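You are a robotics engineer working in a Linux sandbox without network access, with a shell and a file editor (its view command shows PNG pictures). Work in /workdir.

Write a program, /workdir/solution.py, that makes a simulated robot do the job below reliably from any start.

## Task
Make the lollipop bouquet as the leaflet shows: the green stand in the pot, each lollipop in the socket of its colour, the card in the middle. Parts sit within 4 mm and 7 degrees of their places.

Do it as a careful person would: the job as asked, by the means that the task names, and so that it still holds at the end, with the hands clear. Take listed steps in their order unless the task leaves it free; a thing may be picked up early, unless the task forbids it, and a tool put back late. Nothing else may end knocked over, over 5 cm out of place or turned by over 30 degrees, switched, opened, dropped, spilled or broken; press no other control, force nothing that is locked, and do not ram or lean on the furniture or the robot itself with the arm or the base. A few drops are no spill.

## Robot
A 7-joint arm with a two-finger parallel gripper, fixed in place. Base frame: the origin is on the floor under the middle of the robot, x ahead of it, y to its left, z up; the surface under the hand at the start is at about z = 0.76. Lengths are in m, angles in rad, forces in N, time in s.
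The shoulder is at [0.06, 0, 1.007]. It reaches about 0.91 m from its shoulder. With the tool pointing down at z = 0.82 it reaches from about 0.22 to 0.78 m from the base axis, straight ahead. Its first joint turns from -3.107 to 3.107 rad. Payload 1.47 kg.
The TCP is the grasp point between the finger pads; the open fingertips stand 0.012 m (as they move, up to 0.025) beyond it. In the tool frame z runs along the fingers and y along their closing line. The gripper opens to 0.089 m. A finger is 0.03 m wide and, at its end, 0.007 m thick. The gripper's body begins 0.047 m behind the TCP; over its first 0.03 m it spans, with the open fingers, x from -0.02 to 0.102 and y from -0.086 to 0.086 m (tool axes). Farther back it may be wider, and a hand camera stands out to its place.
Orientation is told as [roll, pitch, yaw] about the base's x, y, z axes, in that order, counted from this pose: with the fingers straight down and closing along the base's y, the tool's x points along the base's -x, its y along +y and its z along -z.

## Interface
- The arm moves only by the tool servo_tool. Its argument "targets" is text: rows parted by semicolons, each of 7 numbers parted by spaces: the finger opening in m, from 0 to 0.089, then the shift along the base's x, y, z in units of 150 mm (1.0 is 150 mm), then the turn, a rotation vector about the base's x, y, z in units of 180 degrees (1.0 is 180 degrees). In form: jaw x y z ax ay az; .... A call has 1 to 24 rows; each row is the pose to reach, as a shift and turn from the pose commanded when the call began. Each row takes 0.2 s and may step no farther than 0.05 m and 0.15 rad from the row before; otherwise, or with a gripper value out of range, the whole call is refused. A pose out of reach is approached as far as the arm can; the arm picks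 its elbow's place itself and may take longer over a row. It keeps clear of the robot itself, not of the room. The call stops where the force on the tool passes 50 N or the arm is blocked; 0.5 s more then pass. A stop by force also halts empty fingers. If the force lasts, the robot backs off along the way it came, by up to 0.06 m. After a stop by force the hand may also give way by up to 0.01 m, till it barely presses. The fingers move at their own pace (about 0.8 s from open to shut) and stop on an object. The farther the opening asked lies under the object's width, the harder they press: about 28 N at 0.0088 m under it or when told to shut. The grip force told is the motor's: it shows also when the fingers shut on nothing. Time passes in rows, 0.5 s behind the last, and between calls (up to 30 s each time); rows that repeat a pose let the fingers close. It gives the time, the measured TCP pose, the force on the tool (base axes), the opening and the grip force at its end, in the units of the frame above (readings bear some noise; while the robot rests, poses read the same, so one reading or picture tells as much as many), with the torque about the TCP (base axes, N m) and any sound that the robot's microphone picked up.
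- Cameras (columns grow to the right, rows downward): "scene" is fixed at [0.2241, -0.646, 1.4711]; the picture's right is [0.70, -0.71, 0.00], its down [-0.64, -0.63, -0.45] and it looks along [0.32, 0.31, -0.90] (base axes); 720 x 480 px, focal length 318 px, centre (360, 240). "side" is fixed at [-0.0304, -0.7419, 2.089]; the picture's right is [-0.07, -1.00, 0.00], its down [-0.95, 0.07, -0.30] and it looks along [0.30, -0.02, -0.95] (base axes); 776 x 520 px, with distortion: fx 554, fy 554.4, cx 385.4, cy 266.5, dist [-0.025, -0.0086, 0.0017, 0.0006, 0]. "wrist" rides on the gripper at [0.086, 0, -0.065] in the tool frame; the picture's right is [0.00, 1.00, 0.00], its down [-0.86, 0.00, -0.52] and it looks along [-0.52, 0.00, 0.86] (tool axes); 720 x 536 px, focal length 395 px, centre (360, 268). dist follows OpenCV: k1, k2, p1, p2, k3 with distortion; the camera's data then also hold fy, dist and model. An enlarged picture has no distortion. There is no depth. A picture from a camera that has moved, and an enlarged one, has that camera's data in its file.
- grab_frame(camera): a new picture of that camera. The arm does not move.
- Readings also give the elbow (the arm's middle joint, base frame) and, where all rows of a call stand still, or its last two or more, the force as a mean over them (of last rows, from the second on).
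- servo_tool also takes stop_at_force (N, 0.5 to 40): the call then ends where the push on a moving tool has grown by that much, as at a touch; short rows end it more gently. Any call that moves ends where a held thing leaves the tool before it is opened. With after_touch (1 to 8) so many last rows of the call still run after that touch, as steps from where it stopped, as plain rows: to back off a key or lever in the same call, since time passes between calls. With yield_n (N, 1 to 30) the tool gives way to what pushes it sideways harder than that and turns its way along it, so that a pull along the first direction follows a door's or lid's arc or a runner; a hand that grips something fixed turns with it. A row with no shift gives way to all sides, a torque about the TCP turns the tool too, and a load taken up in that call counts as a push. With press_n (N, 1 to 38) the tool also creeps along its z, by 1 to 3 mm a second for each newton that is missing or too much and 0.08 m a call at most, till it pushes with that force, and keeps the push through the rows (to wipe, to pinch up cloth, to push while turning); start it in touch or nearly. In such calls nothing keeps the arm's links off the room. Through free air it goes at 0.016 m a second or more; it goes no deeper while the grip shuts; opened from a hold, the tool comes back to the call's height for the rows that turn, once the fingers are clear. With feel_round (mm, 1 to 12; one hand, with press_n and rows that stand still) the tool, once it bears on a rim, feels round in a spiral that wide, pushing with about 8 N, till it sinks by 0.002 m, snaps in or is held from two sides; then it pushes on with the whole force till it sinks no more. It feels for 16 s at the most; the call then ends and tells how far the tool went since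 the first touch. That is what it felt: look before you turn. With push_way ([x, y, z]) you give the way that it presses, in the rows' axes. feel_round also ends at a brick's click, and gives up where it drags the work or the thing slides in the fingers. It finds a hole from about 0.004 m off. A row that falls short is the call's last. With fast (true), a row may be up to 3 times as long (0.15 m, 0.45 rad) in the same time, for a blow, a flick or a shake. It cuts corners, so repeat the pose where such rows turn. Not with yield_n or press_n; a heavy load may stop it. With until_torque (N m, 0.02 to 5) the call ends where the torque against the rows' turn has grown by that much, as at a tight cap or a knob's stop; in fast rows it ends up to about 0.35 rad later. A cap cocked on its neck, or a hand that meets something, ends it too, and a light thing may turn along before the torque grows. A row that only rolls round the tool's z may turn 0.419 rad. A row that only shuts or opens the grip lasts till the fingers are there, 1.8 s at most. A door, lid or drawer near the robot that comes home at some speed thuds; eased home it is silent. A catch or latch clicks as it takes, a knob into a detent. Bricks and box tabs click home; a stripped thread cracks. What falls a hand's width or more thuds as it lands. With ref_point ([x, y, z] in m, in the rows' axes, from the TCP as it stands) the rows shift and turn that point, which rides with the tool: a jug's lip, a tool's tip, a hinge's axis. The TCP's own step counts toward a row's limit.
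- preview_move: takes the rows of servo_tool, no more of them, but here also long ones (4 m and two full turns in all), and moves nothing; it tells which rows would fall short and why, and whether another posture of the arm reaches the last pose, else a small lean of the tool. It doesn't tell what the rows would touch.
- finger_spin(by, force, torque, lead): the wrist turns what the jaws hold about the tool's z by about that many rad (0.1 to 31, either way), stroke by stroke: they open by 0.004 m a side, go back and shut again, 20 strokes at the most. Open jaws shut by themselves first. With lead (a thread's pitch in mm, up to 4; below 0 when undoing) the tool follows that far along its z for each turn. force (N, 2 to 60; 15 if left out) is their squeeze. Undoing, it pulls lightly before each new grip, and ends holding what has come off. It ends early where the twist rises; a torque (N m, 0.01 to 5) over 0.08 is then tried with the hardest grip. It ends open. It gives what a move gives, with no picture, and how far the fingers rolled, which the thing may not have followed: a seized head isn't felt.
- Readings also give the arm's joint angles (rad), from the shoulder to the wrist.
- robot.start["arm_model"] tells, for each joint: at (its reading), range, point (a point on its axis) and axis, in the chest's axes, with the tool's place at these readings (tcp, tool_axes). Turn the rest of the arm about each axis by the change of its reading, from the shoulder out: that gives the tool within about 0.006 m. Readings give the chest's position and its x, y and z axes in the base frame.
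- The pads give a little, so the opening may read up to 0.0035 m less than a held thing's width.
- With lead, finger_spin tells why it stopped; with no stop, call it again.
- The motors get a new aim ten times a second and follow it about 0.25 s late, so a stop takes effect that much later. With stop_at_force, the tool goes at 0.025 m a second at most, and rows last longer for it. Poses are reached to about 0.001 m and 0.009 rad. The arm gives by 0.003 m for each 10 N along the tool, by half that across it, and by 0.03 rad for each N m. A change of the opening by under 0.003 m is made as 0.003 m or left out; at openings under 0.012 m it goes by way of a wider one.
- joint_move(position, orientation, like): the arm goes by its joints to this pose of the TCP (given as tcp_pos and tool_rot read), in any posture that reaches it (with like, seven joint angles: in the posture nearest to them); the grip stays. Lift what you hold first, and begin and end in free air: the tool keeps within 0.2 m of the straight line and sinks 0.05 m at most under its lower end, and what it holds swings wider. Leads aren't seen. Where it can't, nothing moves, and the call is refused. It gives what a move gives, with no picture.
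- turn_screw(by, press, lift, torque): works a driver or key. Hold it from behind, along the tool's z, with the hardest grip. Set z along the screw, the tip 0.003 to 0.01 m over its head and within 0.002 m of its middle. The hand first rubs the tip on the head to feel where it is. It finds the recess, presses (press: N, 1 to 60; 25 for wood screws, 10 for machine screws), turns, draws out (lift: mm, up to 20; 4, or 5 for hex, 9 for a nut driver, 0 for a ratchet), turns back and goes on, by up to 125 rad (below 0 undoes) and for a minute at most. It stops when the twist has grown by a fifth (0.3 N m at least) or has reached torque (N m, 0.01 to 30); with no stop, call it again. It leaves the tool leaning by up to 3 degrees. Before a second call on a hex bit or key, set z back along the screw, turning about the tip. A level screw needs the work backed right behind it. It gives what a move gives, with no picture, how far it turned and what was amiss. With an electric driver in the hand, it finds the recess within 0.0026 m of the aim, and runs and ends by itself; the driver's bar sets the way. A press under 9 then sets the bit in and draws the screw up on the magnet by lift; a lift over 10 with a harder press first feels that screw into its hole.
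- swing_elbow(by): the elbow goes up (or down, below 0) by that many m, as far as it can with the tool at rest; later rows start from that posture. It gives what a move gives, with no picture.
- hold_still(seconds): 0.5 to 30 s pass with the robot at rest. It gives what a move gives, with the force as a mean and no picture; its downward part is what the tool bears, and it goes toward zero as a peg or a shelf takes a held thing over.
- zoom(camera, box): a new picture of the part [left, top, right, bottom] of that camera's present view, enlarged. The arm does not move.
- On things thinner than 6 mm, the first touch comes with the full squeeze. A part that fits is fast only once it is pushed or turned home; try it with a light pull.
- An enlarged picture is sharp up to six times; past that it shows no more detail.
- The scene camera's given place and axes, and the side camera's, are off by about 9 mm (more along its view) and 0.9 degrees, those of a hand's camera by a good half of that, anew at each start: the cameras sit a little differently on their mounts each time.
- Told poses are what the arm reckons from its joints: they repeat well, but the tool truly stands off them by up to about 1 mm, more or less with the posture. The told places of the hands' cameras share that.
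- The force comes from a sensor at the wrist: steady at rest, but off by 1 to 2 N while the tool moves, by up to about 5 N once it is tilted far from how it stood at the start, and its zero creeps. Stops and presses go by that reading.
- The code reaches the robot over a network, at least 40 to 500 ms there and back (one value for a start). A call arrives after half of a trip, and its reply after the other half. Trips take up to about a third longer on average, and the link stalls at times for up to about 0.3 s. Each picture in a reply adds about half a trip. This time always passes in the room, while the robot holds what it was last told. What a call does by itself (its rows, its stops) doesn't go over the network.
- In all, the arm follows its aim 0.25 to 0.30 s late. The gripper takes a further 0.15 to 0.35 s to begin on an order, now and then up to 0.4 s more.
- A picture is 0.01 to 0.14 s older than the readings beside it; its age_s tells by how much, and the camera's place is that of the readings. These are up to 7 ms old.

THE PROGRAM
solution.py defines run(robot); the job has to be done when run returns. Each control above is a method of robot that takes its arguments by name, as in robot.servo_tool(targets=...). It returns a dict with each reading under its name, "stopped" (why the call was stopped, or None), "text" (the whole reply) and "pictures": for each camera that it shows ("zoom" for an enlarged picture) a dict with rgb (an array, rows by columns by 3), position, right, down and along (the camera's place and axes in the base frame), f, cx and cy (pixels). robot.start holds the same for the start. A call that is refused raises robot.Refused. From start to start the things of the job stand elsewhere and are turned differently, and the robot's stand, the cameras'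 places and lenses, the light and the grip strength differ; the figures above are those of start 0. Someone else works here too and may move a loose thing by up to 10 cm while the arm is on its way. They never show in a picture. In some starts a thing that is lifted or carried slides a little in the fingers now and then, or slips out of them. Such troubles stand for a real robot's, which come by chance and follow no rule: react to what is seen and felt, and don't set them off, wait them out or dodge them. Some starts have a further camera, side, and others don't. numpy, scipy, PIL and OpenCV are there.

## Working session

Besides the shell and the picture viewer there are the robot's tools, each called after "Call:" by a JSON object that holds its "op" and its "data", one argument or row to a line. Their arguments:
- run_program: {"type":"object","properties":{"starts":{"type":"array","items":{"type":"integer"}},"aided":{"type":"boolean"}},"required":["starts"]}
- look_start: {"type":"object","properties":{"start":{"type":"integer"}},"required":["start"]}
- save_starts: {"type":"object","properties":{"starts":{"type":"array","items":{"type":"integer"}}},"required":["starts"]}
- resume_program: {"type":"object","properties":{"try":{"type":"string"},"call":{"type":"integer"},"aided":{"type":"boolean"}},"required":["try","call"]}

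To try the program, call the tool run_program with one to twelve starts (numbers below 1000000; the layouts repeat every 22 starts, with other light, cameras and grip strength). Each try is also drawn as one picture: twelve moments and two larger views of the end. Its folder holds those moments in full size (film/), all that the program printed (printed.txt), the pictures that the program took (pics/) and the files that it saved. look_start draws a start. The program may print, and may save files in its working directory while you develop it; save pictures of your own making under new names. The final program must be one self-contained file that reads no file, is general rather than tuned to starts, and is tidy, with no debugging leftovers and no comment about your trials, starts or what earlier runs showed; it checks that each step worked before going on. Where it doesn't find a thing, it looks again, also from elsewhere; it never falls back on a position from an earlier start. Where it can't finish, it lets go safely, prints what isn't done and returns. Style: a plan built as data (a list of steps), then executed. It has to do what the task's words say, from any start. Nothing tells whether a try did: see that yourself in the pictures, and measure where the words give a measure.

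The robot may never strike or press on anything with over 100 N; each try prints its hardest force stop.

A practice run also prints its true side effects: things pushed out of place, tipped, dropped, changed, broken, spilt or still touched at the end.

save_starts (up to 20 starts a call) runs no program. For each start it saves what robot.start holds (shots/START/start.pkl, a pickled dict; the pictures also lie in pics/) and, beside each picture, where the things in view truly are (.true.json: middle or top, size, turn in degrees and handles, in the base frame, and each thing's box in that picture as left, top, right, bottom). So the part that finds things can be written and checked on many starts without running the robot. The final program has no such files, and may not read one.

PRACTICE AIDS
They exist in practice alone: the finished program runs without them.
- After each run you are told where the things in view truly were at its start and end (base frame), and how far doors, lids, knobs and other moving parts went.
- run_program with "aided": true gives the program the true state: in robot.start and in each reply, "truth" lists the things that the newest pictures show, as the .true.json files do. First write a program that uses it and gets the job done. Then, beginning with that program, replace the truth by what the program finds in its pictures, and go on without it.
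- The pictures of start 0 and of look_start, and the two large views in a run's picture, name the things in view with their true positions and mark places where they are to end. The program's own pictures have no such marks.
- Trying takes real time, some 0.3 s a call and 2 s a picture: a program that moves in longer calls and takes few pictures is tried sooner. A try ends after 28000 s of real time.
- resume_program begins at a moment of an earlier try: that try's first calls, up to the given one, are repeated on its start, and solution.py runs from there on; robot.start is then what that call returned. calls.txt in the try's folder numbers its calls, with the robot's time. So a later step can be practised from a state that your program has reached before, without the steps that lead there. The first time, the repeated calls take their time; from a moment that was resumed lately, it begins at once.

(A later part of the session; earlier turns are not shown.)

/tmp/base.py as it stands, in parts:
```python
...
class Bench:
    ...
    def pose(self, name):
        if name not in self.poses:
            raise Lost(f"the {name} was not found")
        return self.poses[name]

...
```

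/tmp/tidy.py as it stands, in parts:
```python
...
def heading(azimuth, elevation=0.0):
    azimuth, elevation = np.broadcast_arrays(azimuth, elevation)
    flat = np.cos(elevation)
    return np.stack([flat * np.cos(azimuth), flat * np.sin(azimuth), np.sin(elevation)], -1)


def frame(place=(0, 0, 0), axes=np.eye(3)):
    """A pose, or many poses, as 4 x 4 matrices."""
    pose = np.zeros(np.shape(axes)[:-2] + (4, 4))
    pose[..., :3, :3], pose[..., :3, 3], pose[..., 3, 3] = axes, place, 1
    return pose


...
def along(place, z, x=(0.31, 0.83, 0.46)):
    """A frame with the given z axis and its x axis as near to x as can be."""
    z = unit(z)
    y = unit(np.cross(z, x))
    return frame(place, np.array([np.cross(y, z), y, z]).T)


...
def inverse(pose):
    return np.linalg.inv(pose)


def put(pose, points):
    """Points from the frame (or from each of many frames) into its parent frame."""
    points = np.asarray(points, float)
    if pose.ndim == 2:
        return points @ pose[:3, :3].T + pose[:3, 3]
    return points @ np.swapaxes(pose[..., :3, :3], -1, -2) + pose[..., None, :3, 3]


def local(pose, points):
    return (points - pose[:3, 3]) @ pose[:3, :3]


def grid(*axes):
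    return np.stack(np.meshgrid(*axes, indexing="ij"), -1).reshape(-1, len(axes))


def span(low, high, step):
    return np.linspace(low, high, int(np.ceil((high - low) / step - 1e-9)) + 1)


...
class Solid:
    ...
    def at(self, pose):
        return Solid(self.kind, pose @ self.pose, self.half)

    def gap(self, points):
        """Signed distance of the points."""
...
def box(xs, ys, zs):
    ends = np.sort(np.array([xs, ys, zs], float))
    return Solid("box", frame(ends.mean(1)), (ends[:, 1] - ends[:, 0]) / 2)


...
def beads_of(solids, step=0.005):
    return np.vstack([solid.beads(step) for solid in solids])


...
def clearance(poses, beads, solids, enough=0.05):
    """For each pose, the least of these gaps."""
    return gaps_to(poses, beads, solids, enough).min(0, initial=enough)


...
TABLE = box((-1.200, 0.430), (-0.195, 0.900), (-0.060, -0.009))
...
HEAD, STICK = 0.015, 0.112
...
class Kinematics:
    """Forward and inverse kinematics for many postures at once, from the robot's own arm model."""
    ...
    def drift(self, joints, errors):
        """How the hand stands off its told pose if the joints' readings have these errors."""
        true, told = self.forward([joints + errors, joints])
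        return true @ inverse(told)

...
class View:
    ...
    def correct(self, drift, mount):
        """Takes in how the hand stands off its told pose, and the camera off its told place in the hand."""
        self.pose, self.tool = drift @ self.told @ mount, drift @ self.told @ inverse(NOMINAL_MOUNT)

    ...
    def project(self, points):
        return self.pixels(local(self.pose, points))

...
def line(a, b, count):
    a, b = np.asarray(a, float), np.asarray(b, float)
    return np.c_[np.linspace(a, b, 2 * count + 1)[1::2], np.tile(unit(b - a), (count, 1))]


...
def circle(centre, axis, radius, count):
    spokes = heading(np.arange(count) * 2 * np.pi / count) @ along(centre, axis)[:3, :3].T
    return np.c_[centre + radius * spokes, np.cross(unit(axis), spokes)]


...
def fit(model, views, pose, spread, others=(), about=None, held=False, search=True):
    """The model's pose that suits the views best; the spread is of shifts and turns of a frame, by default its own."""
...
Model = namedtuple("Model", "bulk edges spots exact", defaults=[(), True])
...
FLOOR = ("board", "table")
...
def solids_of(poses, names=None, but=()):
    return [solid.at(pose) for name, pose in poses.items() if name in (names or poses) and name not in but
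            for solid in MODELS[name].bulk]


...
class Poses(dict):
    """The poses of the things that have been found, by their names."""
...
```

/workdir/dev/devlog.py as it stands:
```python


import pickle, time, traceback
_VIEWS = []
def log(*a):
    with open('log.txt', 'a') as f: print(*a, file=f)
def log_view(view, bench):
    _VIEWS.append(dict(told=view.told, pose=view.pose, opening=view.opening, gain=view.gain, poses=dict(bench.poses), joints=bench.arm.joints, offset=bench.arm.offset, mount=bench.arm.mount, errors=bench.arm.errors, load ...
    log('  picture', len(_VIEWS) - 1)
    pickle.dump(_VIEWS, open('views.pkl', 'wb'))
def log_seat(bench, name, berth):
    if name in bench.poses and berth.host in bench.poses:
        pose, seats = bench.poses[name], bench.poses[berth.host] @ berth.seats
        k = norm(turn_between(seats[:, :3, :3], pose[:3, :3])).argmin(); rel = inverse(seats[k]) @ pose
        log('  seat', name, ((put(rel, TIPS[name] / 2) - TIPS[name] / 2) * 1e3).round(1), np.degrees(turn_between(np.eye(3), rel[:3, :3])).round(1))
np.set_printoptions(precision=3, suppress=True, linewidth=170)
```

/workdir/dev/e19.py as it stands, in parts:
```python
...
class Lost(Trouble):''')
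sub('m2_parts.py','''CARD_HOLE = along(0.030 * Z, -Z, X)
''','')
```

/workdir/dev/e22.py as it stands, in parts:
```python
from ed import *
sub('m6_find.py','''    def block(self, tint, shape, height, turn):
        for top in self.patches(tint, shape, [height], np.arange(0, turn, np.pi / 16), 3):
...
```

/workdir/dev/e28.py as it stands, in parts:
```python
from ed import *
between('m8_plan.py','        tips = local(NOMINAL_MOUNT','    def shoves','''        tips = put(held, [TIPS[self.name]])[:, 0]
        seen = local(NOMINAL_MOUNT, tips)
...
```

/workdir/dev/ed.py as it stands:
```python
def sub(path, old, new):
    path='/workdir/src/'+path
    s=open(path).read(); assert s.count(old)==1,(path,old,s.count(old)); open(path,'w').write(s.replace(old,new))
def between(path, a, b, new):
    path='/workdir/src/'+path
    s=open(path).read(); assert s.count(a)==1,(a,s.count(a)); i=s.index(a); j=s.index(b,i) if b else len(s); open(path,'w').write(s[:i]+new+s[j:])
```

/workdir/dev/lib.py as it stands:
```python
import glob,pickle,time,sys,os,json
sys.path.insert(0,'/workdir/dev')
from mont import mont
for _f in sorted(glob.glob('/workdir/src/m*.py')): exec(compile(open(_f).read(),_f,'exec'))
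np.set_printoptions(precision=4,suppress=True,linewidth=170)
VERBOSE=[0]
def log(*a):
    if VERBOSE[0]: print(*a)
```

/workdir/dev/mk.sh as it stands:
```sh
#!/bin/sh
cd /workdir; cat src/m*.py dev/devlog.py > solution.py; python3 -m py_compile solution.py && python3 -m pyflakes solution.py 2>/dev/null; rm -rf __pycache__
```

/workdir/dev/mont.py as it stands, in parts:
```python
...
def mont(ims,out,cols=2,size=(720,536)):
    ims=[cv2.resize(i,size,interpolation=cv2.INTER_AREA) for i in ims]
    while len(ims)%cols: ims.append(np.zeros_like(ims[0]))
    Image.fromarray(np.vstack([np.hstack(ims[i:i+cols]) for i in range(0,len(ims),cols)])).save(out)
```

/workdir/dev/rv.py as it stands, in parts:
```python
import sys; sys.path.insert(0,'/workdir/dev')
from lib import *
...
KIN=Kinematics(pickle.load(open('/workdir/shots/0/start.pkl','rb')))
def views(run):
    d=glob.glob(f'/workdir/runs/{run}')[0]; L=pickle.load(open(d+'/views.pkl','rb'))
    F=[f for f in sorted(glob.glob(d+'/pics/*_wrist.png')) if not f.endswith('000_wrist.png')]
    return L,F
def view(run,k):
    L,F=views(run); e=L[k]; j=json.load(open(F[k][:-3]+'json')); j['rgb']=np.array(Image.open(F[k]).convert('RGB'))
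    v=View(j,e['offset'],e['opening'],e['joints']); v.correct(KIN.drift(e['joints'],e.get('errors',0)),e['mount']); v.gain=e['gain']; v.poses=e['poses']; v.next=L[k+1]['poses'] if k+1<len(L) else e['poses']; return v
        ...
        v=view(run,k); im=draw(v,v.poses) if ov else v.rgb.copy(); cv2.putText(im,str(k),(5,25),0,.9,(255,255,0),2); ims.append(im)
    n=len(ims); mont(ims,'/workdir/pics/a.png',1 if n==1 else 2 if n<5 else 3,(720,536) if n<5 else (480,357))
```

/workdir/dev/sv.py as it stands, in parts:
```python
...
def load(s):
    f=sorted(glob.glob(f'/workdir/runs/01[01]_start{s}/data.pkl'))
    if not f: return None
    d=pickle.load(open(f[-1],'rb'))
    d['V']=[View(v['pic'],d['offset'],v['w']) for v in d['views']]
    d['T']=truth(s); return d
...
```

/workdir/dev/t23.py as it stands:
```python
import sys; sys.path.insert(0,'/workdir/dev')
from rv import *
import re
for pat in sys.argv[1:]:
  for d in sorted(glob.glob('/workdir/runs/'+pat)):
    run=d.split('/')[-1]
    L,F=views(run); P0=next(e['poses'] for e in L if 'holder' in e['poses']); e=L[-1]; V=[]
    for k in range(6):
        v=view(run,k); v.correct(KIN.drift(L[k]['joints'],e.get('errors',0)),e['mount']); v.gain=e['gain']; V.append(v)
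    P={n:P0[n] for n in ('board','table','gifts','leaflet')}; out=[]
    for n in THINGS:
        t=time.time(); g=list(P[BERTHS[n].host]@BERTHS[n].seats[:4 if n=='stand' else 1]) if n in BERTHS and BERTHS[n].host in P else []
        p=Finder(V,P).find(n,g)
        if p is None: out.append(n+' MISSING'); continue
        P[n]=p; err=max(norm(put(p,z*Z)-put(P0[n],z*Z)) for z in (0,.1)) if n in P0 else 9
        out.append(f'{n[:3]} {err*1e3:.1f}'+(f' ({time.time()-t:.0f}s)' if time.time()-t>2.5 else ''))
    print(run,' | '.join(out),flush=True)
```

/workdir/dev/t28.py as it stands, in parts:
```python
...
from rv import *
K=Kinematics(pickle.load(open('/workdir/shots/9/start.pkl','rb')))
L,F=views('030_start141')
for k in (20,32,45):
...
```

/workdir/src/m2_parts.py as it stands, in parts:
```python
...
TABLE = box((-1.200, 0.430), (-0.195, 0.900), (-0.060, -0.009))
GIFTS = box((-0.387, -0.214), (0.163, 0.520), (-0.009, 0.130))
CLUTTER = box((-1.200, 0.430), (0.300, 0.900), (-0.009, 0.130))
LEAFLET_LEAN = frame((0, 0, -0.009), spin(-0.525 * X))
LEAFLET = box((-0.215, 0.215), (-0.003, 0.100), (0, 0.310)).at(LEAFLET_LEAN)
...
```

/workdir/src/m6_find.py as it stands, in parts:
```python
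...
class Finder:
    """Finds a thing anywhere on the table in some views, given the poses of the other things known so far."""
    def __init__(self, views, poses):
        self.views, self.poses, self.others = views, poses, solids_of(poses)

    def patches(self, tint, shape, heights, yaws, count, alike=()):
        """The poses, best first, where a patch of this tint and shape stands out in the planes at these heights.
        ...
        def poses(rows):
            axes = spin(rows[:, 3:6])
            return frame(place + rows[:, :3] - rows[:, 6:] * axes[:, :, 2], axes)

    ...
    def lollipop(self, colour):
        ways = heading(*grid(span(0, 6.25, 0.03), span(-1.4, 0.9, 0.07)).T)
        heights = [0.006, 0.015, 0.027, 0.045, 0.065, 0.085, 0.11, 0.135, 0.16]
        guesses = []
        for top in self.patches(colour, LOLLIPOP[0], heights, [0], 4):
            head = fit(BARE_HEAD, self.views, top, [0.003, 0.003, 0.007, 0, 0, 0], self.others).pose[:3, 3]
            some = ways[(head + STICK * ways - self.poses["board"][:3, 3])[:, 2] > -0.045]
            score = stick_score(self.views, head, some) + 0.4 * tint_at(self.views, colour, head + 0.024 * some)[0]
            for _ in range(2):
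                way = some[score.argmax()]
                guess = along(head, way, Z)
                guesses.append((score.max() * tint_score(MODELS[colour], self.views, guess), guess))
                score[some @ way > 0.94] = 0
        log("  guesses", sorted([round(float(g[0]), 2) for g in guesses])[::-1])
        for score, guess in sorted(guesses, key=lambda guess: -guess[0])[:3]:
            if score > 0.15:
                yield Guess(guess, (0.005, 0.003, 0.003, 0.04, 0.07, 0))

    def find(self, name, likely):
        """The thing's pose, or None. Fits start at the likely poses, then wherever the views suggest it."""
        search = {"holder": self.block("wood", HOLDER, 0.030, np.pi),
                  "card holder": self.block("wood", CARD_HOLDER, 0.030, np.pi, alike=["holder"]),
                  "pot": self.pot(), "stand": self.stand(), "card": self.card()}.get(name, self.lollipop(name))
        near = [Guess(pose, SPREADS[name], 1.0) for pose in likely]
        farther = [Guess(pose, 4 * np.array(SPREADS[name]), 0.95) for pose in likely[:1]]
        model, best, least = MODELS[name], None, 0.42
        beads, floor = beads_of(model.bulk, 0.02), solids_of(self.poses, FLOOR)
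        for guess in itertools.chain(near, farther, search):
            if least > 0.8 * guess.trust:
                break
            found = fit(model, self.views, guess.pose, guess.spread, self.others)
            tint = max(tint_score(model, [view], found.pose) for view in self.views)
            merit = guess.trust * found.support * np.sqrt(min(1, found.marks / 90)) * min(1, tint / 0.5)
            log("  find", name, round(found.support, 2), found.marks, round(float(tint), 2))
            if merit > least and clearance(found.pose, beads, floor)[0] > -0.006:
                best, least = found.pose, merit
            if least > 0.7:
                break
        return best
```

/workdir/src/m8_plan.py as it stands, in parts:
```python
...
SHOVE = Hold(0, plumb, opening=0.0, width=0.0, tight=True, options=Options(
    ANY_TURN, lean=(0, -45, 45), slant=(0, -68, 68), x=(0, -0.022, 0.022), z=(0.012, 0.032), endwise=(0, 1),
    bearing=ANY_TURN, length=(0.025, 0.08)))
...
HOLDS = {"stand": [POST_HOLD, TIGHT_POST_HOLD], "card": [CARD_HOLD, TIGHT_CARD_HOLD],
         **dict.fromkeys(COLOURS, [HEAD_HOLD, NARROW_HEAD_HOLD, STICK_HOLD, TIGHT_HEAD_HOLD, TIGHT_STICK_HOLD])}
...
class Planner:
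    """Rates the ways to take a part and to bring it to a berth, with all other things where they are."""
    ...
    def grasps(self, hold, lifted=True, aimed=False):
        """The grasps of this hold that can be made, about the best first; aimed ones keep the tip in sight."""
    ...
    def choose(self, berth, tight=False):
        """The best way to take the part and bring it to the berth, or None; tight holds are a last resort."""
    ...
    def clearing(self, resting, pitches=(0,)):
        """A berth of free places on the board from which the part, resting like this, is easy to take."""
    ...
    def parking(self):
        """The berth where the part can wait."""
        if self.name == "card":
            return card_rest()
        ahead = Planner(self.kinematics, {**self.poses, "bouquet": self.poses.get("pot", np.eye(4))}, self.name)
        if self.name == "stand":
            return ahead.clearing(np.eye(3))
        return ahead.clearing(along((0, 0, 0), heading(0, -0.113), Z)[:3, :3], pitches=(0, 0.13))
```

```bash
cd /workdir && cat > dev/e29.py <<'E'
from ed import *
sub('m6_find.py','''        ways = heading(*grid(span(0, 6.25, 0.03), span(-1.4, 0.9, 0.07)).T)
''','''        ways = heading(*grid(span(0, 6.25, 0.03), span(-1.47, 1.47, 0.07)).T)
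''')
sub('m6_find.py','''            some = ways[(head + STICK * ways - self.poses["board"][:3, 3])[:, 2] > -0.045]
''','''            some = ways[np.min([solid.gap(head + STICK * ways) for solid in self.fixtures], 0) > -0.02]
            if not len(some):
                continue
''')
sub('m6_find.py','''        self.views, self.poses, self.others = views, poses, solids_of(poses)
''','''        self.views, self.poses, self.others = views, poses, solids_of(poses)
        self.fixtures = solids_of(poses, ["gifts", "leaflet", *FLOOR])
''')
sub('m6_find.py','''            if merit > least and clearance(found.pose, beads, floor)[0] > -0.006:
''','''            sunk = clearance(found.pose, beads, floor) < -0.006 or clearance(found.pose, beads, self.fixtures) < -0.025
            if merit > least and not sunk:
''')
E
cd dev && python3 e29.py && cd .. && cat > dev/t29.py <<'E'
import sys; sys.path.insert(0,'/workdir/dev')
from rv import *
K=Kinematics(pickle.load(open('/workdir/shots/9/start.pkl','rb')))
run='030_start141'
L,F=views(run)
VERBOSE[0]=1
out=[]
for ks in (range(10,16),range(16,19),range(19,25)):
    V=[view(run,k) for k in ks]; P=Poses(L[ks[-1]+1]['poses']); del P['blue']; B=P['board']
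    p=Finder(V,P).find('blue',[])
    if p is not None: print(local(B,p[:3,3]),local(B,put(p,STICK*Z)),put(p,.0485*Z)); P['blue']=p; out.append(dict(P))
pickle.dump(out,open('/tmp/blue.pkl','wb'))
VERBOSE[0]=0
P=Poses(out[-1]); pl=Planner(K,P,'blue')
for h in HOLDS['blue']+[SHOVE]:
    t=time.time(); g=list(itertools.islice(pl.grasps(h),200))
    print('  ',h.solid,h.opening,len(g),max([x.room for x in g],default=None),round(time.time()-t,1))
d=pl.choose(pl.parking(),True); print(d and (d.grasp.room,d.merit))
E
python3 dev/t29.py
```

```text
  guesses [0.53, 0.45, 0.41, 0.33, 0.15, 0.12, 0.11, 0.09]
  find blue 0.56 349 0.99
  find blue 0.62 260 0.94
  find blue 0.51 48 0.43
[-0.196   0.1831  0.0066] [-0.2654  0.2709  0.0128] [0.5223 0.505  0.7783]
  guesses [0.39, 0.37, 0.34, 0.27, 0.25, 0.18, 0.16, 0.14]
  find blue 0.75 104 0.74
  find blue 0.58 199 0.76
  find blue 0.38 118 0.22
[-0.1971  0.1837  0.0049] [-0.235   0.1731  0.1097] [0.5015 0.4663 0.8193]
  guesses [0.52, 0.51, 0.39, 0.33, 0.32, 0.27, 0.06, 0.06]
  find blue 0.55 353 1.0
  find blue 0.77 242 0.88
  find blue 0.48 30 0.51
[-0.1958  0.1822  0.0075] [-0.2284  0.1703  0.114 ] [0.5026 0.4623 0.8226]
   0 0.046 0 None 0.2
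   0 0.038 0 None 0.9
   1 0.014 0 None 0.0
   0 0.036 0 None 8.4
   1 0.01 0 None 6.4
   0 0.0 0 None 4.4
None
```

```bash
cd /workdir && cat > dev/e30.py <<'E'
from ed import *
sub('m2_parts.py','''CLUTTER =''','''GIFTS_CORE = box((-0.370, -0.232), (0.175, 0.520), (-0.060, 0.110))
CLUTTER =''')
sub('m6_find.py','''        self.fixtures = solids_of(poses, ["gifts", "leaflet", *FLOOR])
''','''        self.ground = [*solids_of(poses, FLOOR), GIFTS_CORE.at(poses["gifts"])]
''')
sub('m6_find.py','for solid in self.fixtures], 0) > -0.02]','for solid in self.ground], 0) > -0.02]')
sub('m6_find.py','''            sunk = clearance(found.pose, beads, floor) < -0.006 or clearance(found.pose, beads, self.fixtures) < -0.025
            if merit > least and not sunk:
''','''            if merit > least and clearance(found.pose, beads_of(model.bulk, 0.02), self.ground)[0] > -0.006:
''')
sub('m6_find.py','''        beads, floor = beads_of(model.bulk, 0.02), solids_of(self.poses, FLOOR)
''','')
E
cd dev && python3 e30.py && cd .. && cat >> dev/t29.py <<'E'
G0,L0=GIFTS.half.copy(),LEAFLET.half.copy()
for d in (0.003,0.006,0.009):
    GIFTS.half[:]=G0-d; LEAFLET.half[:]=L0-d*np.array([.5,.3,.5]); pl=Planner(K,P,'blue'); print('shrink',d)
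    for h in HOLDS['blue'][3:]+[SHOVE]:
        t=time.time(); g=list(itertools.islice(pl.grasps(h),200))
        print('  ',h.solid,h.opening,len(g),max([x.room for x in g],default=None),round(time.time()-t,1), g and local(frame(axes=B[:3,:3]),g[0].tool[:3,2]))
    d=pl.choose(pl.parking(),True); print(d and (d.grasp.room,d.merit))
E
python3 dev/t29.py; python3 - <<'E'
import json,glob,numpy as np
for s in range(12):
    T={}
    for f in glob.glob(f'/workdir/shots/{s}/pics/*.true.json'):
        j=json.load(open(f))
        for t in (j if isinstance(j,list) else j.get('things',j.get('truth',[]))): T[t['name']]=t
    if s==0: print(list(T)); 
    b=T.get('grey work board')
    for n in T:
        if 'gift' in n and b:
            t=T[n]; a=np.radians(b['turn'] if 'turn' in b else b['turn_deg']); d=np.array(t['middle'])-b['middle']
            print(s,n,np.round([d[0]*np.cos(a)+d[1]*np.sin(a),-d[0]*np.sin(a)+d[1]*np.cos(a),d[2]-.005],3),t['size'])
E
```

```text
  guesses [0.53, 0.43, 0.41, 0.33, 0.15, 0.12, 0.11, 0.09]
  find blue 0.56 349 0.99
  find blue 0.6 274 0.84
  find blue 0.51 48 0.43
[-0.1963  0.1832  0.0062] [-0.2032  0.1409  0.1097] [0.5015 0.4462 0.82  ]
  guesses [0.39, 0.37, 0.34, 0.27, 0.25, 0.18, 0.16, 0.14]
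  find blue 0.75 104 0.74
  find blue 0.58 199 0.76
  find blue 0.38 118 0.22
[-0.1971  0.1837  0.0049] [-0.235   0.1731  0.1097] [0.5015 0.4663 0.8193]
  guesses [0.52, 0.51, 0.39, 0.35, 0.29, 0.27, 0.06, 0.06]
  find blue 0.55 353 1.0
  find blue 0.77 242 0.88
  find blue 0.48 30 0.51
[-0.1958  0.1822  0.0075] [-0.2284  0.1703  0.114 ] [0.5026 0.4623 0.8226]
   0 0.046 0 None 0.2
   0 0.038 0 None 0.9
   1 0.014 0 None 0.0
   0 0.036 0 None 7.7
   1 0.01 0 None 6.6
   0 0.0 0 None 4.7
None
shrink 0.003
   0 0.036 50 0.11185074624046062 8.9 [-0.3455  0.3046 -0.8876]
   1 0.01 50 0.2407201774534606 7.6 [-0.4531  0.2573 -0.8535]
   0 0.0 0 None 5.6 []
None
shrink 0.006
   0 0.036 50 0.2203538108546668 8.1 [-0.2955  0.2912 -0.9099]
   1 0.01 50 0.4935629669617977 7.8 [-0.2262  0.097  -0.9692]
   0 0.0 0 None 7.0 []
None
shrink 0.009
   0 0.036 50 0.36628234222389255 9.3 [-0.2487  0.2941 -0.9228]
   1 0.01 50 0.5814932340382203 8.1 [-0.2557  0.1094 -0.9606]
   0 0.0 0 None 7.2 []
(np.float64(0.010316338605694121), np.float64(1.2050837716372627))
['pink flower pot', 'green stand', 'red lollipop', 'yellow lollipop', 'blue lollipop', 'orange lollipop', 'purple lollipop', 'round greeting card', 'lollipop holder', 'grey work board']
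```

```bash
cd /workdir && grep -l gift shots/*/pics/*.true.json | head; python3 - <<'E'
import json,glob,numpy as np
for f in sorted(glob.glob('/workdir/shots/*/pics/*.true.json')):
    j=json.load(open(f))
    for t in (j if isinstance(j,list) else j.get('things',[])):
        if 'gift' in t['name']: print(f[15:],t)
E
cat > dev/t30.py <<'E'
import sys; sys.path.insert(0,'/workdir/dev')
from rv import *
ims=[]
for run,k in (('030_start141',17),('030_start141',16),('030_start141',8),('030_start141',10)):
    v=view(run,k); im=v.rgb.copy(); T=v.poses['table']
    for x,y,z,c in ((-0.214,0.163,0.055,(255,0,255)),(-0.214,0.163,-0.009,(255,0,255)),(-0.226,0.165,0.118,(0,255,0)),(-0.226,0.165,0.055,(0,255,0))):
        pts=np.vstack([np.linspace((x,y,z),(x,y+.12,z),25),np.linspace((x,y,z),(x-.16,y,z),33)])
        for u in v.project(put(T,pts)):
            if abs(u).max()<3000: cv2.circle(im,(int(u[0]*8),int(u[1]*8)),10,c,-1,cv2.LINE_AA,3)
    ims.append(im)
mont(ims,'/workdir/pics/a.png',2,(720,536))
E
python3 dev/t30.py
```

```text
(no output)
```

View /workdir/pics/a.png

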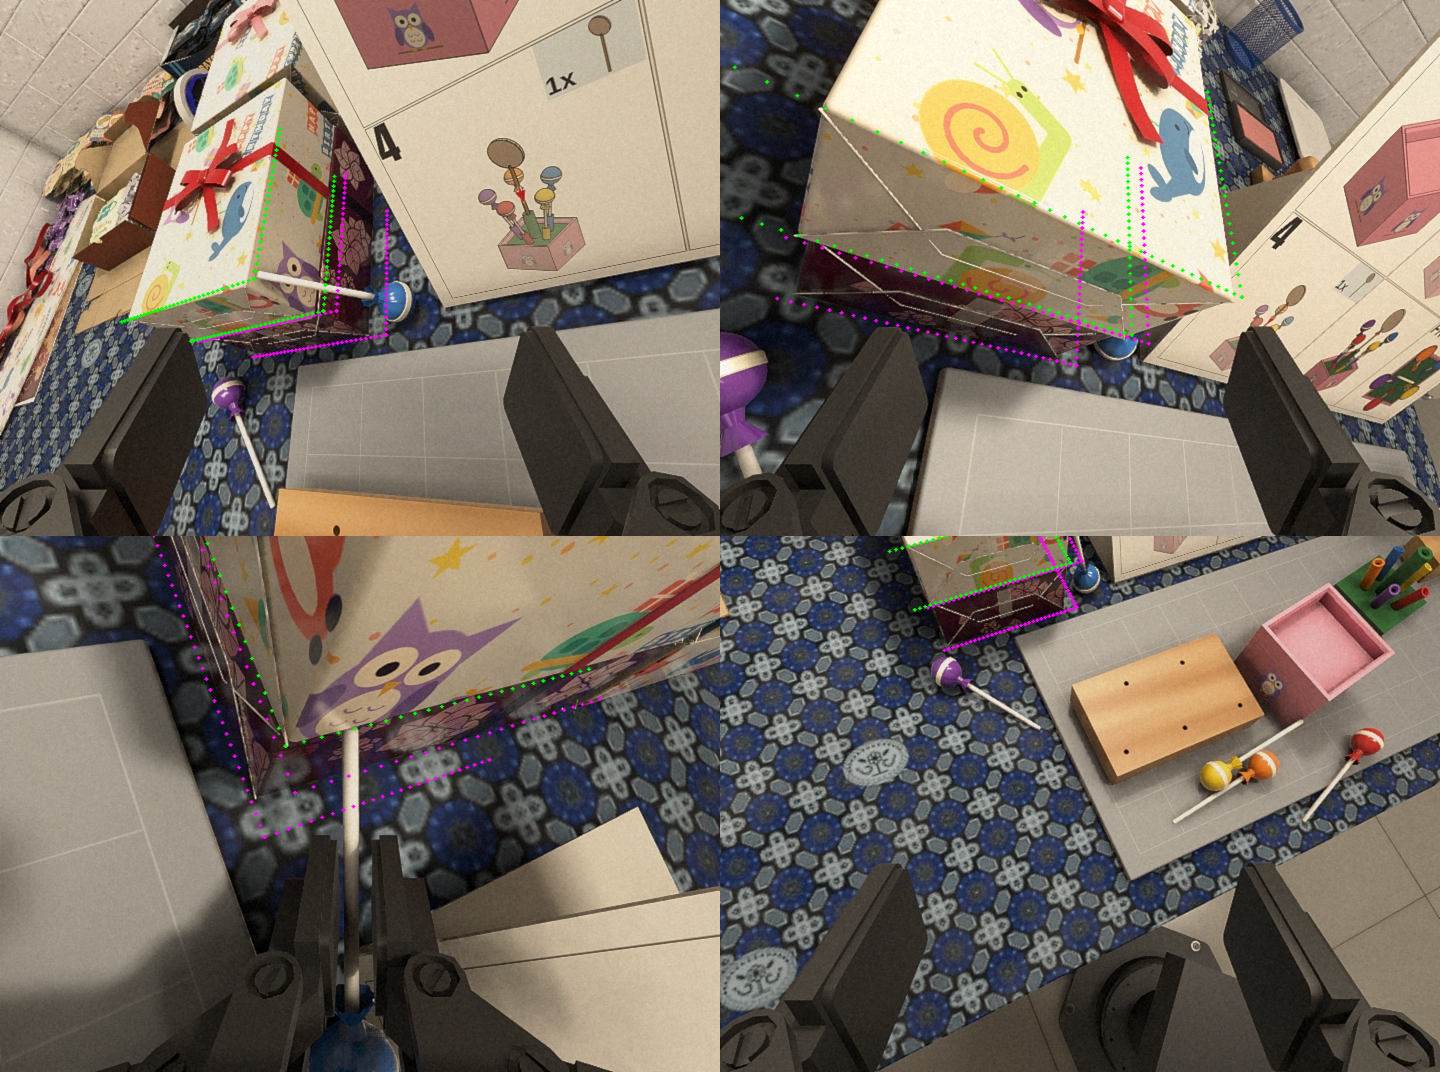

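```bash
cd /workdir && cat > dev/t31.py <<'E'
import sys; sys.path.insert(0,'/workdir/dev')
from rv import *
def ge(_): return np.vstack([line((-0.375, 0.165, 0.118), (-0.235, 0.165, 0.118), 30), line((-0.226, 0.170, 0.118), (-0.226, 0.300, 0.118), 30), line((-0.383, 0.170, 0.118), (-0.383, 0.300, 0.118), 30)])
M=Model([GIFTS],ge,exact=False); ims=[]
for d in sorted(glob.glob('/workdir/runs/030*'))+sorted(glob.glob('/workdir/runs/029*')):
    run=d.split('/')[-1]
    L,F=views(run); P0=next(e['poses'] for e in L if 'holder' in e['poses']); e=L[-1]; V=[]
    for k in range(6):
        v=view(run,k); v.correct(KIN.drift(L[k]['joints'],e.get('errors',0)),e['mount']); v.gain=e['gain']; V.append(v)
    f=fit(M,V,P0['table'],(0.005,0.005,0.002,0,0,0.03),about=P0['table']@frame((-0.3,0.2,0)))
    rel=inverse(P0['table'])@f.pose
    print(run,int(run.split('t')[-1])%22,(put(rel,[-0.226,0.165,0.118])*1e3).round(1),(put(rel,[-0.226,0.3,0.118])*1e3).round(1),round(f.support,2),f.marks,(f.doubt[:2]*1e3).round(1))
    v=V[0]; im=v.rgb.copy()
    for u in v.project(put(f.pose,ge(0)[:,:3])): cv2.circle(im,(int(u[0]*8),int(u[1]*8)),10,(0,255,0),-1,cv2.LINE_AA,3)
    ims.append(im)
mont(ims[:9],'/workdir/pics/a.png',3,(480,357))
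E
python3 dev/t31.py
```

```text
030_start111 1 [-226.   166.   118.2] [-226.2  301.   118.2] 0.96 4 [1.3 2.6]
030_start112 2 [-225.7  165.9  117.5] [-227.   300.9  117.5] 0.91 41 [0.3 0.3]
030_start114 4 [-224.9  166.6  117.1] [-226.5  301.6  117.1] 0.92 41 [0.4 0.6]
030_start117 7 [-225.9  165.2  117.8] [-227.7  300.2  117.8] 0.94 12 [1.3 2.1]
030_start118 8 [-225.6  165.4  117.7] [-226.5  300.4  117.7] 0.83 65 [0.2 0.2]
030_start120 10 [-225.   164.9  118.2] [-226.5  299.9  118.2] 0.83 36 [0.4 0.5]
030_start121 11 [-225.9  165.5  117.9] [-226.9  300.5  117.9] 0.93 63 [0.2 0.2]
030_start135 3 [-225.7  165.4  118.4] [-227.2  300.4  118.4] 0.93 35 [0.4 0.4]
030_start141 9 [-225.5  165.5  117.5] [-226.4  300.5  117.5] 0.8 29 [0.2 0.3]
030_start88 0 [-225.8  165.3  118.5] [-227.2  300.3  118.5] 0.93 40 [0.3 0.4]
030_start93 5 [-226.   166.   117.2] [-227.2  301.   117.2] 0.91 43 [0.4 0.7]
030_start94 6 [-225.1  164.9  117.8] [-226.9  299.9  117.8] 0.91 13 [0.9 2.3]
029_start113 3 [-225.5  165.5  117.9] [-226.8  300.5  117.9] 0.92 44 [0.3 0.2]
029_start119 9 [-226.  165.  118.] [-226.  300.  118.] 0.0 1 [5. 5.]
029_start89 1 [-225.5  166.1  117.4] [-227.9  301.   117.4] 0.94 29 [0.4 0.5]
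029_start90 2 [-226.   165.6  118.2] [-227.2  300.6  118.2] 0.92 55 [0.2 0.2]
029_start92 4 [-224.7  165.8  117.1] [-226.1  300.8  117.1] 0.89 32 [0.4 0.8]
029_start96 8 [-226.   165.7  117.9] [-227.2  300.6  117.9] 0.93 64 [0.2 0.2]
029_start97 9 [-215.6  166.2  118.1] [-217.4  301.2  118.1] 0.92 12 [0.7 2.2]
029_start99 11 [-226.   165.2  118.1] [-226.9  300.2  118.1] 0.94 59 [0.2 0.2]
```

```bash
cd /workdir && cat > dev/t32.py <<'E'
import sys; sys.path.insert(0,'/workdir/dev')
from rv import *
def te(_): return np.vstack([line((-0.5, -0.195, -0.009), (0.43, -0.195, -0.009), 50),
                      line((0.43, -0.195, -0.009), (0.43, 0.1, -0.009), 30),line((-0.375, 0.1655, 0.118), (-0.235, 0.1655, 0.118), 20), line((-0.2255, 0.170, 0.118), (-0.227, 0.300, 0.118), 26), line((-0.3825, 0.170, 0.118), (-0.384, 0.300, 0.118), 26)])
M=Model([TABLE],te,exact=False); R=[]
for d in sorted(glob.glob('/workdir/runs/030*'))+sorted(glob.glob('/workdir/runs/02[3679]*')):
    run=d.split('/')[-1]
    L,F=views(run); P0=next(e['poses'] for e in L if 'holder' in e['poses']); e=L[-1]; V=[]
    for k in range(6):
        v=view(run,k); v.correct(KIN.drift(L[k]['joints'],e.get('errors',0)),e['mount']); v.gain=e['gain']; V.append(v)
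    f=fit(M,V,P0['board'],(0.03, 0.015, 0, 0, 0, 0.025)); B=P0['board']; c=[-0.226,0.165,0]
    R.append((int(run.split('t')[-1])%22,run,((local(B,put(P0['table'],c))-c)[:2]*1e3).round(1),((local(B,put(f.pose,c))-c)[:2]*1e3).round(1),(f.doubt[:2]*1e3).round(1),(local(B,P0['leaflet'][:3,3])[:2]*1e3).round(1)))
for r in sorted(R,key=lambda r:r[0]): print(*r)
E
python3 dev/t32.py
```

```text
0 030_start88 [-0.5  0. ] [-0.6 -0.1] [0.1 0.1] [ 55.3 173.7]
0 026_start66 [-0.4 -0. ] [-0.5 -0. ] [0.1 0.1] [ 55.4 173.6]
1 030_start111 [-37.8  -0.3] [-37.8  -0.3] [0.1 0.1] [ 14.9 159.7]
1 023_start45 [-37.8  -0.4] [-37.9  -0.5] [0.1 0.1] [ 14.9 159.1]
1 026_start67 [-37.8   0. ] [-37.8  -0. ] [0.1 0.1] [ 14.8 159.1]
1 029_start89 [-37.8  -0.3] [-37.9  -0.4] [0.1 0.1] [ 14.8 159.2]
2 030_start112 [-0.5 -0. ] [-0.6 -0.2] [0.1 0.1] [ 49.9 171.8]
2 023_start46 [-0.6 -0.2] [-0.7 -0.4] [0.1 0.1] [ 50.  172.2]
2 027_start68 [-0.8 -0. ] [-0.9 -0.2] [0.1 0.1] [ 50.3 172.1]
2 029_start90 [-0.4 -0.2] [-0.6 -0.4] [0.1 0.1] [ 50.1 172.1]
3 030_start135 [-0.3 -0.1] [-0.5 -0.2] [0.2 0.1] [ 56.3 176.5]
3 026_start91 [-0.4 -0.1] [-0.6 -0.3] [0.1 0.1] [ 56. 176.]
3 029_start113 [-0.6  0.1] [-0.7 -0.1] [0.1 0.1] [ 56.2 175.9]
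4 030_start114 [-0.8 -0.2] [-0.9 -0.3] [0.1 0.1] [ 36.1 166.7]
4 023_start48 [-0.4 -0.2] [-0.6 -0.3] [0.1 0.1] [ 36.  166.7]
4 027_start70 [-0.8 -0. ] [-0.8 -0.1] [0.1 0.1] [ 35.9 166.3]
4 029_start92 [-1.   0.1] [-1.1  0.1] [0.1 0.1] [ 35.7 166.2]
5 030_start93 [-9.9 -0.1] [-10.   -0.1] [0.1 0.1] [ 40.3 171.5]
5 026_start49 [-9.8 -0.1] [-9.8 -0.2] [0.1 0.1] [ 40.4 171.5]
6 030_start94 [-21.6  16.8] [-21.6  16.8] [0.1 0.1] [ 32.5 171.2]
6 023_start50 [-21.2  16.3] [-21.3  16.3] [0.1 0.1] [ 32.8 171.4]
6 027_start72 [-21.6  16.3] [-21.7  16.3] [0.1 0.1] [ 32.5 171.3]
7 030_start117 [-0.4  0.1] [-0.5  0.1] [0.1 0.1] [ 49.6 172.2]
7 023_start51 [-0.6  0.1] [-0.7  0.1] [0.2 0.1] [ 49.7 171.9]
7 026_start73 [-0.1 -0.1] [-0.2 -0.1] [0.1 0.1] [ 49.8 172.1]
7 027_start95 [-0.8 -0.1] [-0.8 -0.1] [0.2 0.1] [ 49.5 171.7]
8 030_start118 [-0.3 -0.1] [-0.5 -0.3] [0.1 0.1] [ 22.2 166. ]
8 026_start52 [-0.6  0.2] [-0.7  0.1] [0.1 0.1] [ 22.4 166.2]
8 027_start74 [-0.9 -0.1] [-1.  -0.3] [0.1 0.1] [ 22.  165.6]
8 029_start96 [-0.3 -0.1] [-0.5 -0.3] [0.1 0.1] [ 22.4 166.2]
9 030_start141 [-0.6 -0.1] [-0.8 -0.2] [0.1 0.1] [ 49.8 171.9]
9 023_start53 [-0.7 -0.2] [-0.7 -0.2] [0.1 0.1] [ 49.6 172. ]
9 026_start75 [-0.9 -0. ] [-1.  -0.2] [0.1 0.1] [ 49.7 171.7]
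9 027_start97 [-0.5 -0.1] [-0.5 -0.2] [0.1 0.1] [ 49.3 171.8]
9 029_start119 [-0.5  0.4] [-0.5  0.4] [0.2 0.1] [ 49.6 171.8]
9 029_start97 [-0.5 -0.2] [-0.5 -0.3] [0.1 0.1] [ 49.5 171.7]
10 030_start120 [-0.9  0.1] [-0.9  0. ] [0.1 0.1] [  8.9 175.6]
10 023_start54 [-0.7 -0. ] [-0.8 -0.1] [0.1 0.1] [  9.  175.9]
10 026_start76 [-0.6 -0.1] [-0.7 -0.1] [0.1 0.1] [  9.  175.5]
10 027_start98 [-0.9  0. ] [-0.9  0. ] [0.1 0.1] [  8.8 175.4]
11 030_start121 [-0.5  0. ] [-0.7 -0.2] [0.1 0.1] [ 39.6 169.1]
11 023_start55 [-1.3  0.1] [-1.2  0. ] [0.1 0.1] [ 64.6 169.1]
11 027_start77 [-0.7  0. ] [-0.8 -0.1] [0.1 0.1] [ 37.5 168.9]
11 029_start99 [-0.4  0. ] [-0.6 -0.1] [0.1 0.1] [ 38.2 169. ]
```

```bash
cd /workdir && cat > dev/e31.py <<'E'
from ed import *
sub('m2_parts.py','GIFTS = box((-0.387, -0.214)','GIFTS = box((-0.387, -0.222)')
sub('m8_plan.py','''        return ahead.clearing(along((0, 0, 0), heading(0, -0.113), Z)[:3, :3], pitches=(0, 0.13))
''','''        rise = np.arcsin(np.clip(self.pose[2, 2], -1, 1))
        pitches = (0, 0.13) if rise < 0.8 else (0, rise / 2, rise)
        return ahead.clearing(along((0, 0, 0), heading(0, -0.113), Z)[:3, :3], pitches)
''')
sub('m8_plan.py','''        """The berth where the part can wait."""
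''','''        """The berth where the part can wait; a lollipop that stands on its head may be put down steeply."""
''')
E
cd dev && python3 e31.py && cd .. && cat > dev/t29.py <<'E'
import sys; sys.path.insert(0,'/workdir/dev')
from rv import *
K=Kinematics(pickle.load(open('/workdir/shots/9/start.pkl','rb')))
run='030_start141'
L,F=views(run)
for ks in (range(10,16),range(16,19),range(19,25),range(25,28)):
    V=[view(run,k) for k in ks]; P=Poses(L[ks[-1]+1]['poses']); del P['blue']; B=P['board']
    p=Finder(V,P).find('blue',[])
    if p is None: print('none'); continue
    print(local(B,p[:3,3]),local(B,put(p,STICK*Z)),put(p,.0485*Z)); P['blue']=p
    pl=Planner(K,P,'blue'); b=pl.parking(); print(np.unique(b.seats[:,2,2].round(2)))
    d=pl.choose(b,True); print(d and (d.grasp.hold.solid,d.grasp.room,d.merit,d.seat[:3,2]))
E
python3 dev/t29.py; grep -n "def parking" -A12 src/m8_plan.py; grep -n "grab_frame" runs/030_start141/calls.txt | sed -n 9,12p; sed -n 30,40p runs/030_start141/calls.txt
```

```text
[-0.1962  0.1831  0.0063] [-0.2032  0.1409  0.1098] [0.5015 0.4461 0.8201]
[-0.11  0.46  0.88]
(1, np.float64(0.8330071309952976), np.float64(1.9993791451146032), array([-0.419 ,  0.2419,  0.8751]))
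[-0.1955  0.1822  0.0079] [-0.2313  0.1713  0.1134] [0.5021 0.4634 0.8226]
[-0.11  0.48  0.9 ]
(1, np.float64(0.34285780660539933), np.float64(-0.3890502841052917), array([-0.3794,  0.2191,  0.8989]))
[-0.1957  0.1822  0.0076] [-0.2285  0.1702  0.114 ] [0.5026 0.4623 0.8227]
[-0.11  0.49  0.91]
(1, np.float64(0.4494779006093025), np.float64(-0.40015433634828806), array([-0.3611,  0.2085,  0.9089]))
[-0.1956  0.1822  0.0079] [-0.231   0.1712  0.1135] [0.5021 0.4633 0.8226]
[-0.11  0.48  0.9 ]
(1, np.float64(0.42634689526899083), np.float64(-0.17109696776964417), array([-0.2179,  0.3774,  0.9   ]))
326:    def parking(self):
327-        """The berth where the part can wait; a lollipop that stands on its head may be put down steeply."""
328-        if self.name == "card":
329-            return card_rest()
330-        ahead = Planner(self.kinematics, {**self.poses, "bouquet": self.poses.get("pot", np.eye(4))}, self.name)
331-        if self.name == "stand":
332-            return ahead.clearing(np.eye(3))
333-        rise = np.arcsin(np.clip(self.pose[2, 2], -1, 1))
334-        pitches = (0, 0.13) if rise < 0.8 else (0, rise / 2, rise)
335-        return ahead.clearing(along((0, 0, 0), heading(0, -0.113), Z)[:3, :3], pitches)
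24:24 67.4 s grab_frame
27:27 74.2 s grab_frame
39:39 90.7 s grab_frame
42:42 94.7 s grab_frame
30 77.2 s servo_tool
31 78.6 s servo_tool
32 79.8 s joint_move
33 81.7 s joint_move
34 83.5 s joint_move
35 85.5 s joint_move
36 87.7 s joint_move
37 88.8 s joint_move
38 90.5 s servo_tool
39 90.7 s grab_frame
40 92.7 s joint_move
```

```bash
cd /workdir && sh dev/mk.sh && python3 dev/final.py /tmp/tidy.py; grep "grab_frame" runs/030_start141/calls.txt | sed -n 11,15p
```

```text
unused run
unused local insert_card _tries
unused local turn_card _tries
undefined set() 2018 lines
39 90.7 s grab_frame
42 94.7 s grab_frame
44 97.1 s grab_frame
46 99.0 s grab_frame
49 103.4 s grab_frame
```

Call:
{"op": "resume_program", "data": {
  "try": "030_start141",
  "call": 42
}}

```text
start 141: the program ran to its end; ended at 777 s after 362 calls; force stops 0; side effects: none; picture: runs/031_start141/film.png
truly, at the start (base frame, m): pink flower pot middle [0.496, 0.197, 0.802], turned 146.0 degrees; green stand middle [0.656, 0.112, 0.801], turned -33.0 degrees; red lollipop middle [0.396, 0.121, 0.774], turned 70.0 degrees; yellow lollipop middle [0.378, 0.222, 0.788], turned -131.0 degrees; blue lollipop middle [0.526, 0.431, 0.794], turned 15.0 degrees; orange lollipop middle [0.331, 0.237, 0.778], turned 52.0 degrees; purple lollipop middle [0.338, 0.499, 0.769], turned -28.0 degrees; round greeting card middle [0.741, 0.061, 0.867], turned -45.0 degrees; lollipop holder middle [0.392, 0.322, 0.784], turned -45.0 degrees; gift with a red bow middle [0.497, 0.578, 0.859], turned -44.0 degrees; maroon gift middle [0.496, 0.58, 0.792], turned -45.0 degrees
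truly, at the end (base frame, m): pink flower pot middle [0.497, 0.197, 0.802], turned 146.0 degrees; green stand middle [0.496, 0.197, 0.851], turned -34.0 degrees; red lollipop middle [0.472, 0.161, 0.888], turned -23.0 degrees; yellow lollipop middle [0.523, 0.163, 0.888], turned -97.0 degrees; blue lollipop middle [0.537, 0.211, 0.888], turned -55.0 degrees; orange lollipop middle [0.495, 0.24, 0.888], turned 10.0 degrees; purple lollipop middle [0.455, 0.209, 0.888], turned 160.0 degrees; round greeting card middle [0.497, 0.197, 0.917], turned -34.0 degrees; grey work board middle [0.527, 0.187, 0.764], turned -45.0 degrees; lollipop holder middle [0.392, 0.322, 0.784], turned -45.0 degrees; leaflet middle [0.753, 0.343, 0.893], turned -45.0 degrees
truly, parts that move: upper blank right front tab turns from 90 (shut) to 0 (open) degrees: -0 at the start, -0 to -0 on the way, -0 at the end; lower blank right front tab turns from 90 (shut) to 0 (open) degrees: -0 at the start, -0 to -0 on the way, -0 at the end
Trouble with the blue lollipop within reach: the blue lollipop is not where it was.
The bouquet is done.
```

```bash
cd /workdir && ls runs | tail -3 && python3 dev/sum.py '031*' | fold -w 250; timeout 560 python3 dev/t23.py '030*' '029*'
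```

```text
030_start93
030_start94
031_start141
031_start141  | blue>board h1 0.45/-0.27 refit:blue,0.99,19 refit:blue,0.99,11 refit:blue,0.0,1 ok refit:blue,0.18,65 !the blue lollipop is not where it was | stand>pot h1 1.0/3.87 ok | red>stand h0 0.48/3.19 ok | blue>stand h0 1.0/3.9 ok | yellow>bo
ard h0 0.29/-0.05 turned4.2 ok | orange>stand h0 0.14/1.38 ok | purple>board h0 0.97/1.49 ok | yellow>stand h0 0.64/3.31 ok | purple>stand h0 1.0/3.51 ok | card>stand h1 1.0/3.08 ok | turn -36.0
030_start111 hol 0.0 | car 0.0 | pot 0.0 | sta 0.0 (3s) | car 0.0 | red 0.0 | yel 0.0 | blu 0.0 | ora 0.0 | pur 0.0
030_start112 hol 0.0 | car 0.0 | pot 0.0 | sta 0.0 (5s) | car 0.0 | red 0.0 | yel 0.0 | blu 0.0 | ora 0.0 | pur 0.0
030_start114 hol 0.0 | car 0.0 | pot 0.0 | sta 0.0 (3s) | car 0.0 | red 0.0 | yel 0.0 | blu 0.0 | ora 0.0 | pur 0.0
030_start117 hol 0.0 | car 0.0 | pot 0.0 | sta 0.0 (3s) | car 0.0 | red 0.0 | yel 0.0 | blu 0.6 | ora 0.0 | pur 0.0
030_start118 hol 0.0 | car 0.0 | pot 0.0 | sta 0.0 (5s) | car 0.0 | red 0.0 | yel 0.0 | blu 0.0 | ora 0.1 | pur 0.0
030_start120 hol 0.0 | car 0.0 | pot 0.0 | sta 0.0 (4s) | car 0.0 | red 0.0 | yel 0.0 | blu 0.0 | ora 0.0 | pur 0.0
030_start121 hol 0.0 | car 0.0 | pot 0.0 | sta 0.0 (4s) | car 0.0 | red 0.0 | yel 0.0 | blu 0.0 | ora 0.0 | pur 0.0
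030_start135 hol 0.0 | car 0.0 | pot 0.0 | sta 0.0 (7s) | car 0.0 (12s) | red 0.0 | yel 0.0 | blu 0.0 | ora 0.0 | pur 0.1
030_start141 hol 0.0 | car 0.0 | pot 0.0 | sta 0.0 (3s) | car 0.0 | red 0.0 | yel 0.0 | blu 0.1 | ora 0.0 | pur 0.0
030_start88 hol 0.0 | car 0.0 | pot 0.0 | sta 0.0 (3s) | car 0.0 | red 0.0 | yel 0.0 | blu 0.0 | ora 0.0 | pur 0.0
030_start93 hol 0.0 | car 0.0 | pot 0.0 | sta 0.0 (4s) | car 0.0 | red 0.0 | yel 0.0 | blu 0.0 | ora 0.0 | pur 0.0
030_start94 hol 0.0 | car 0.0 | pot 0.0 | sta 0.0 (6s) | car 0.0 (3s) | red 0.0 | yel 0.0 | blu 0.0 | ora 0.0 | pur 0.0
029_start113 hol 0.0 | car 0.0 | pot 0.0 | sta 0.0 (5s) | car 0.0 | red 0.0 | yel 0.0 | blu 0.0 | ora 0.0 | pur 0.0
029_start119 hol 0.0 | car 0.0 | pot 0.0 | sta 0.0 (7s) | car 0.0 | red 0.0 | yel 0.0 | blu 0.1 | ora 0.0 | pur 0.0
029_start89 hol 0.0 | car 0.0 | pot 0.0 | sta 0.0 (4s) | car 0.0 | red 0.0 | yel 0.0 | blu 0.0 | ora 0.0 | pur 0.0
029_start90 hol 0.0 | car 0.0 | pot 0.0 | sta 0.0 (3s) | car 0.0 | red 0.0 | yel 0.0 | blu 0.0 | ora 0.0 | pur 0.0
029_start92 hol 0.0 | car 0.0 | pot 0.0 | sta 0.0 (6s) | car 0.0 | red 0.0 | yel 0.0 | blu 0.0 | ora 0.0 | pur 0.0
029_start96 hol 0.0 | car 0.0 | pot 0.0 | sta 0.0 (3s) | car 0.0 | red 0.0 | yel 0.0 | blu 0.0 | ora 0.0 | pur 0.0
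029_start97 hol 0.0 | car 0.0 | pot 0.0 | sta 0.0 (3s) | car 0.0 | red 0.0 | yel 0.0 | blu 0.1 | ora 0.0 | pur 0.0
029_start99 hol 0.0 | car 0.0 | pot 0.0 | sta 0.0 (5s) | car 0.0 | red 0.0 | yel 0.0 | blu 0.0 | ora 0.0 | pur 0.0
```

```bash
cd /workdir && python3 dev/final.py /workdir/solution.py && python3 -m py_compile solution.py && rm -rf __pycache__ && grep -n "#" solution.py | cut -c1-170 && md5sum solution.py && cp -r src src_bak_032
```

```text
unused run
unused local insert_card _tries
unused local turn_card _tries
undefined set() 2018 lines
18:# ---------------------------------------------------------------- geometry
219:# ---------------------------------------------------------------- the hand
259:# ---------------------------------------------------------------- the workplace
261:# The board's frame lies in the middle of its top, with y away from the robot. The table's frame lies near it.
274:# ---------------------------------------------------------------- the parts, each in its own frame
280:# A socket's frame lies in its mouth, with z into the hole.
290:# Lollipop and card have their frame in the middle of head and disc, with z along the stick.
298:# ---------------------------------------------------------------- the arm
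400:# ---------------------------------------------------------------- pictures
404:# Hue and its leeway in degrees, least and most saturation and least brightness, with the board balanced to plain grey.
530:# ---------------------------------------------------------------- fitting models to the edges in pictures
531:# A model's edges are rows of marks: a point on an edge, then the edge's direction there.
696:# ---------------------------------------------------------------- the edges of the things
698:# A thing's solids, its marks as seen from a place, spots that show it by their tints, and whether the solids are exact.
789:# How far a thing may lie off its known pose, along and about its own axes.
800:# ---------------------------------------------------------------- finding things
892:# A rough pose, how far it may be off, and how likely it is beforehand.
1019:# ---------------------------------------------------------------- moving the arm
1157:# ---------------------------------------------------------------- ways to hold the parts, and places for them
1159:# A hold grips one of a part's solids, which has this width, with the fingers this far open before. It offers a grasp
1160:# for each mix of its options, of which the first are the best. A tight hold takes any values between its options.
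1163:# The tool's azimuth, lean and slant about the hold's axis in degrees; a station on that axis, and its x and z in the
1164:# tool frame; whether the tool comes in endwise (1) or from above (0); the bearing and length of a shove.
1210:# A shove pushes a lollipop's head with the shut fingers.
1215:# Two fingertips that are pushed against the card's face turn it until it lies flat against them.
1238:# A berth is where a part goes: its seats there, all as good, and the way in, both in the frame of the host.
1239:# The last stretch of the way, the depth, lies in a hole.
1253:# The lollipops leave the hand no room to follow the card all the way down the post.
1265:# ---------------------------------------------------------------- choosing grasps and seats
1492:# ---------------------------------------------------------------- keeping track of the things
1494:# Each stop of a tour has the camera's place, 0.38 m over the board, and the point on the board that it looks at.
1501:# What the arm keeps clear of, in the board's frame, before it has seen the things.
1505:# How far from its seat a part may be seen, in metres and degrees; a lollipop this near can only be in its socket.
1577:            # The card's faces look alike; it is taken to have turned the shorter way.
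1665:# ---------------------------------------------------------------- handling the parts
1667:# How far a part may have moved in the fingers, along and about the tool's axes.
1887:# ---------------------------------------------------------------- the steps
1888:# A step's action is tried until its check holds. It is told how often it was tried before, and dares more each time.
1978:# Stages follow the leaflet's order; within a stage the order is free. Stage 0 only prepares, and may be given up.
109ebdcf9a1c288244fda1eef85c6cd7  solution.py
```

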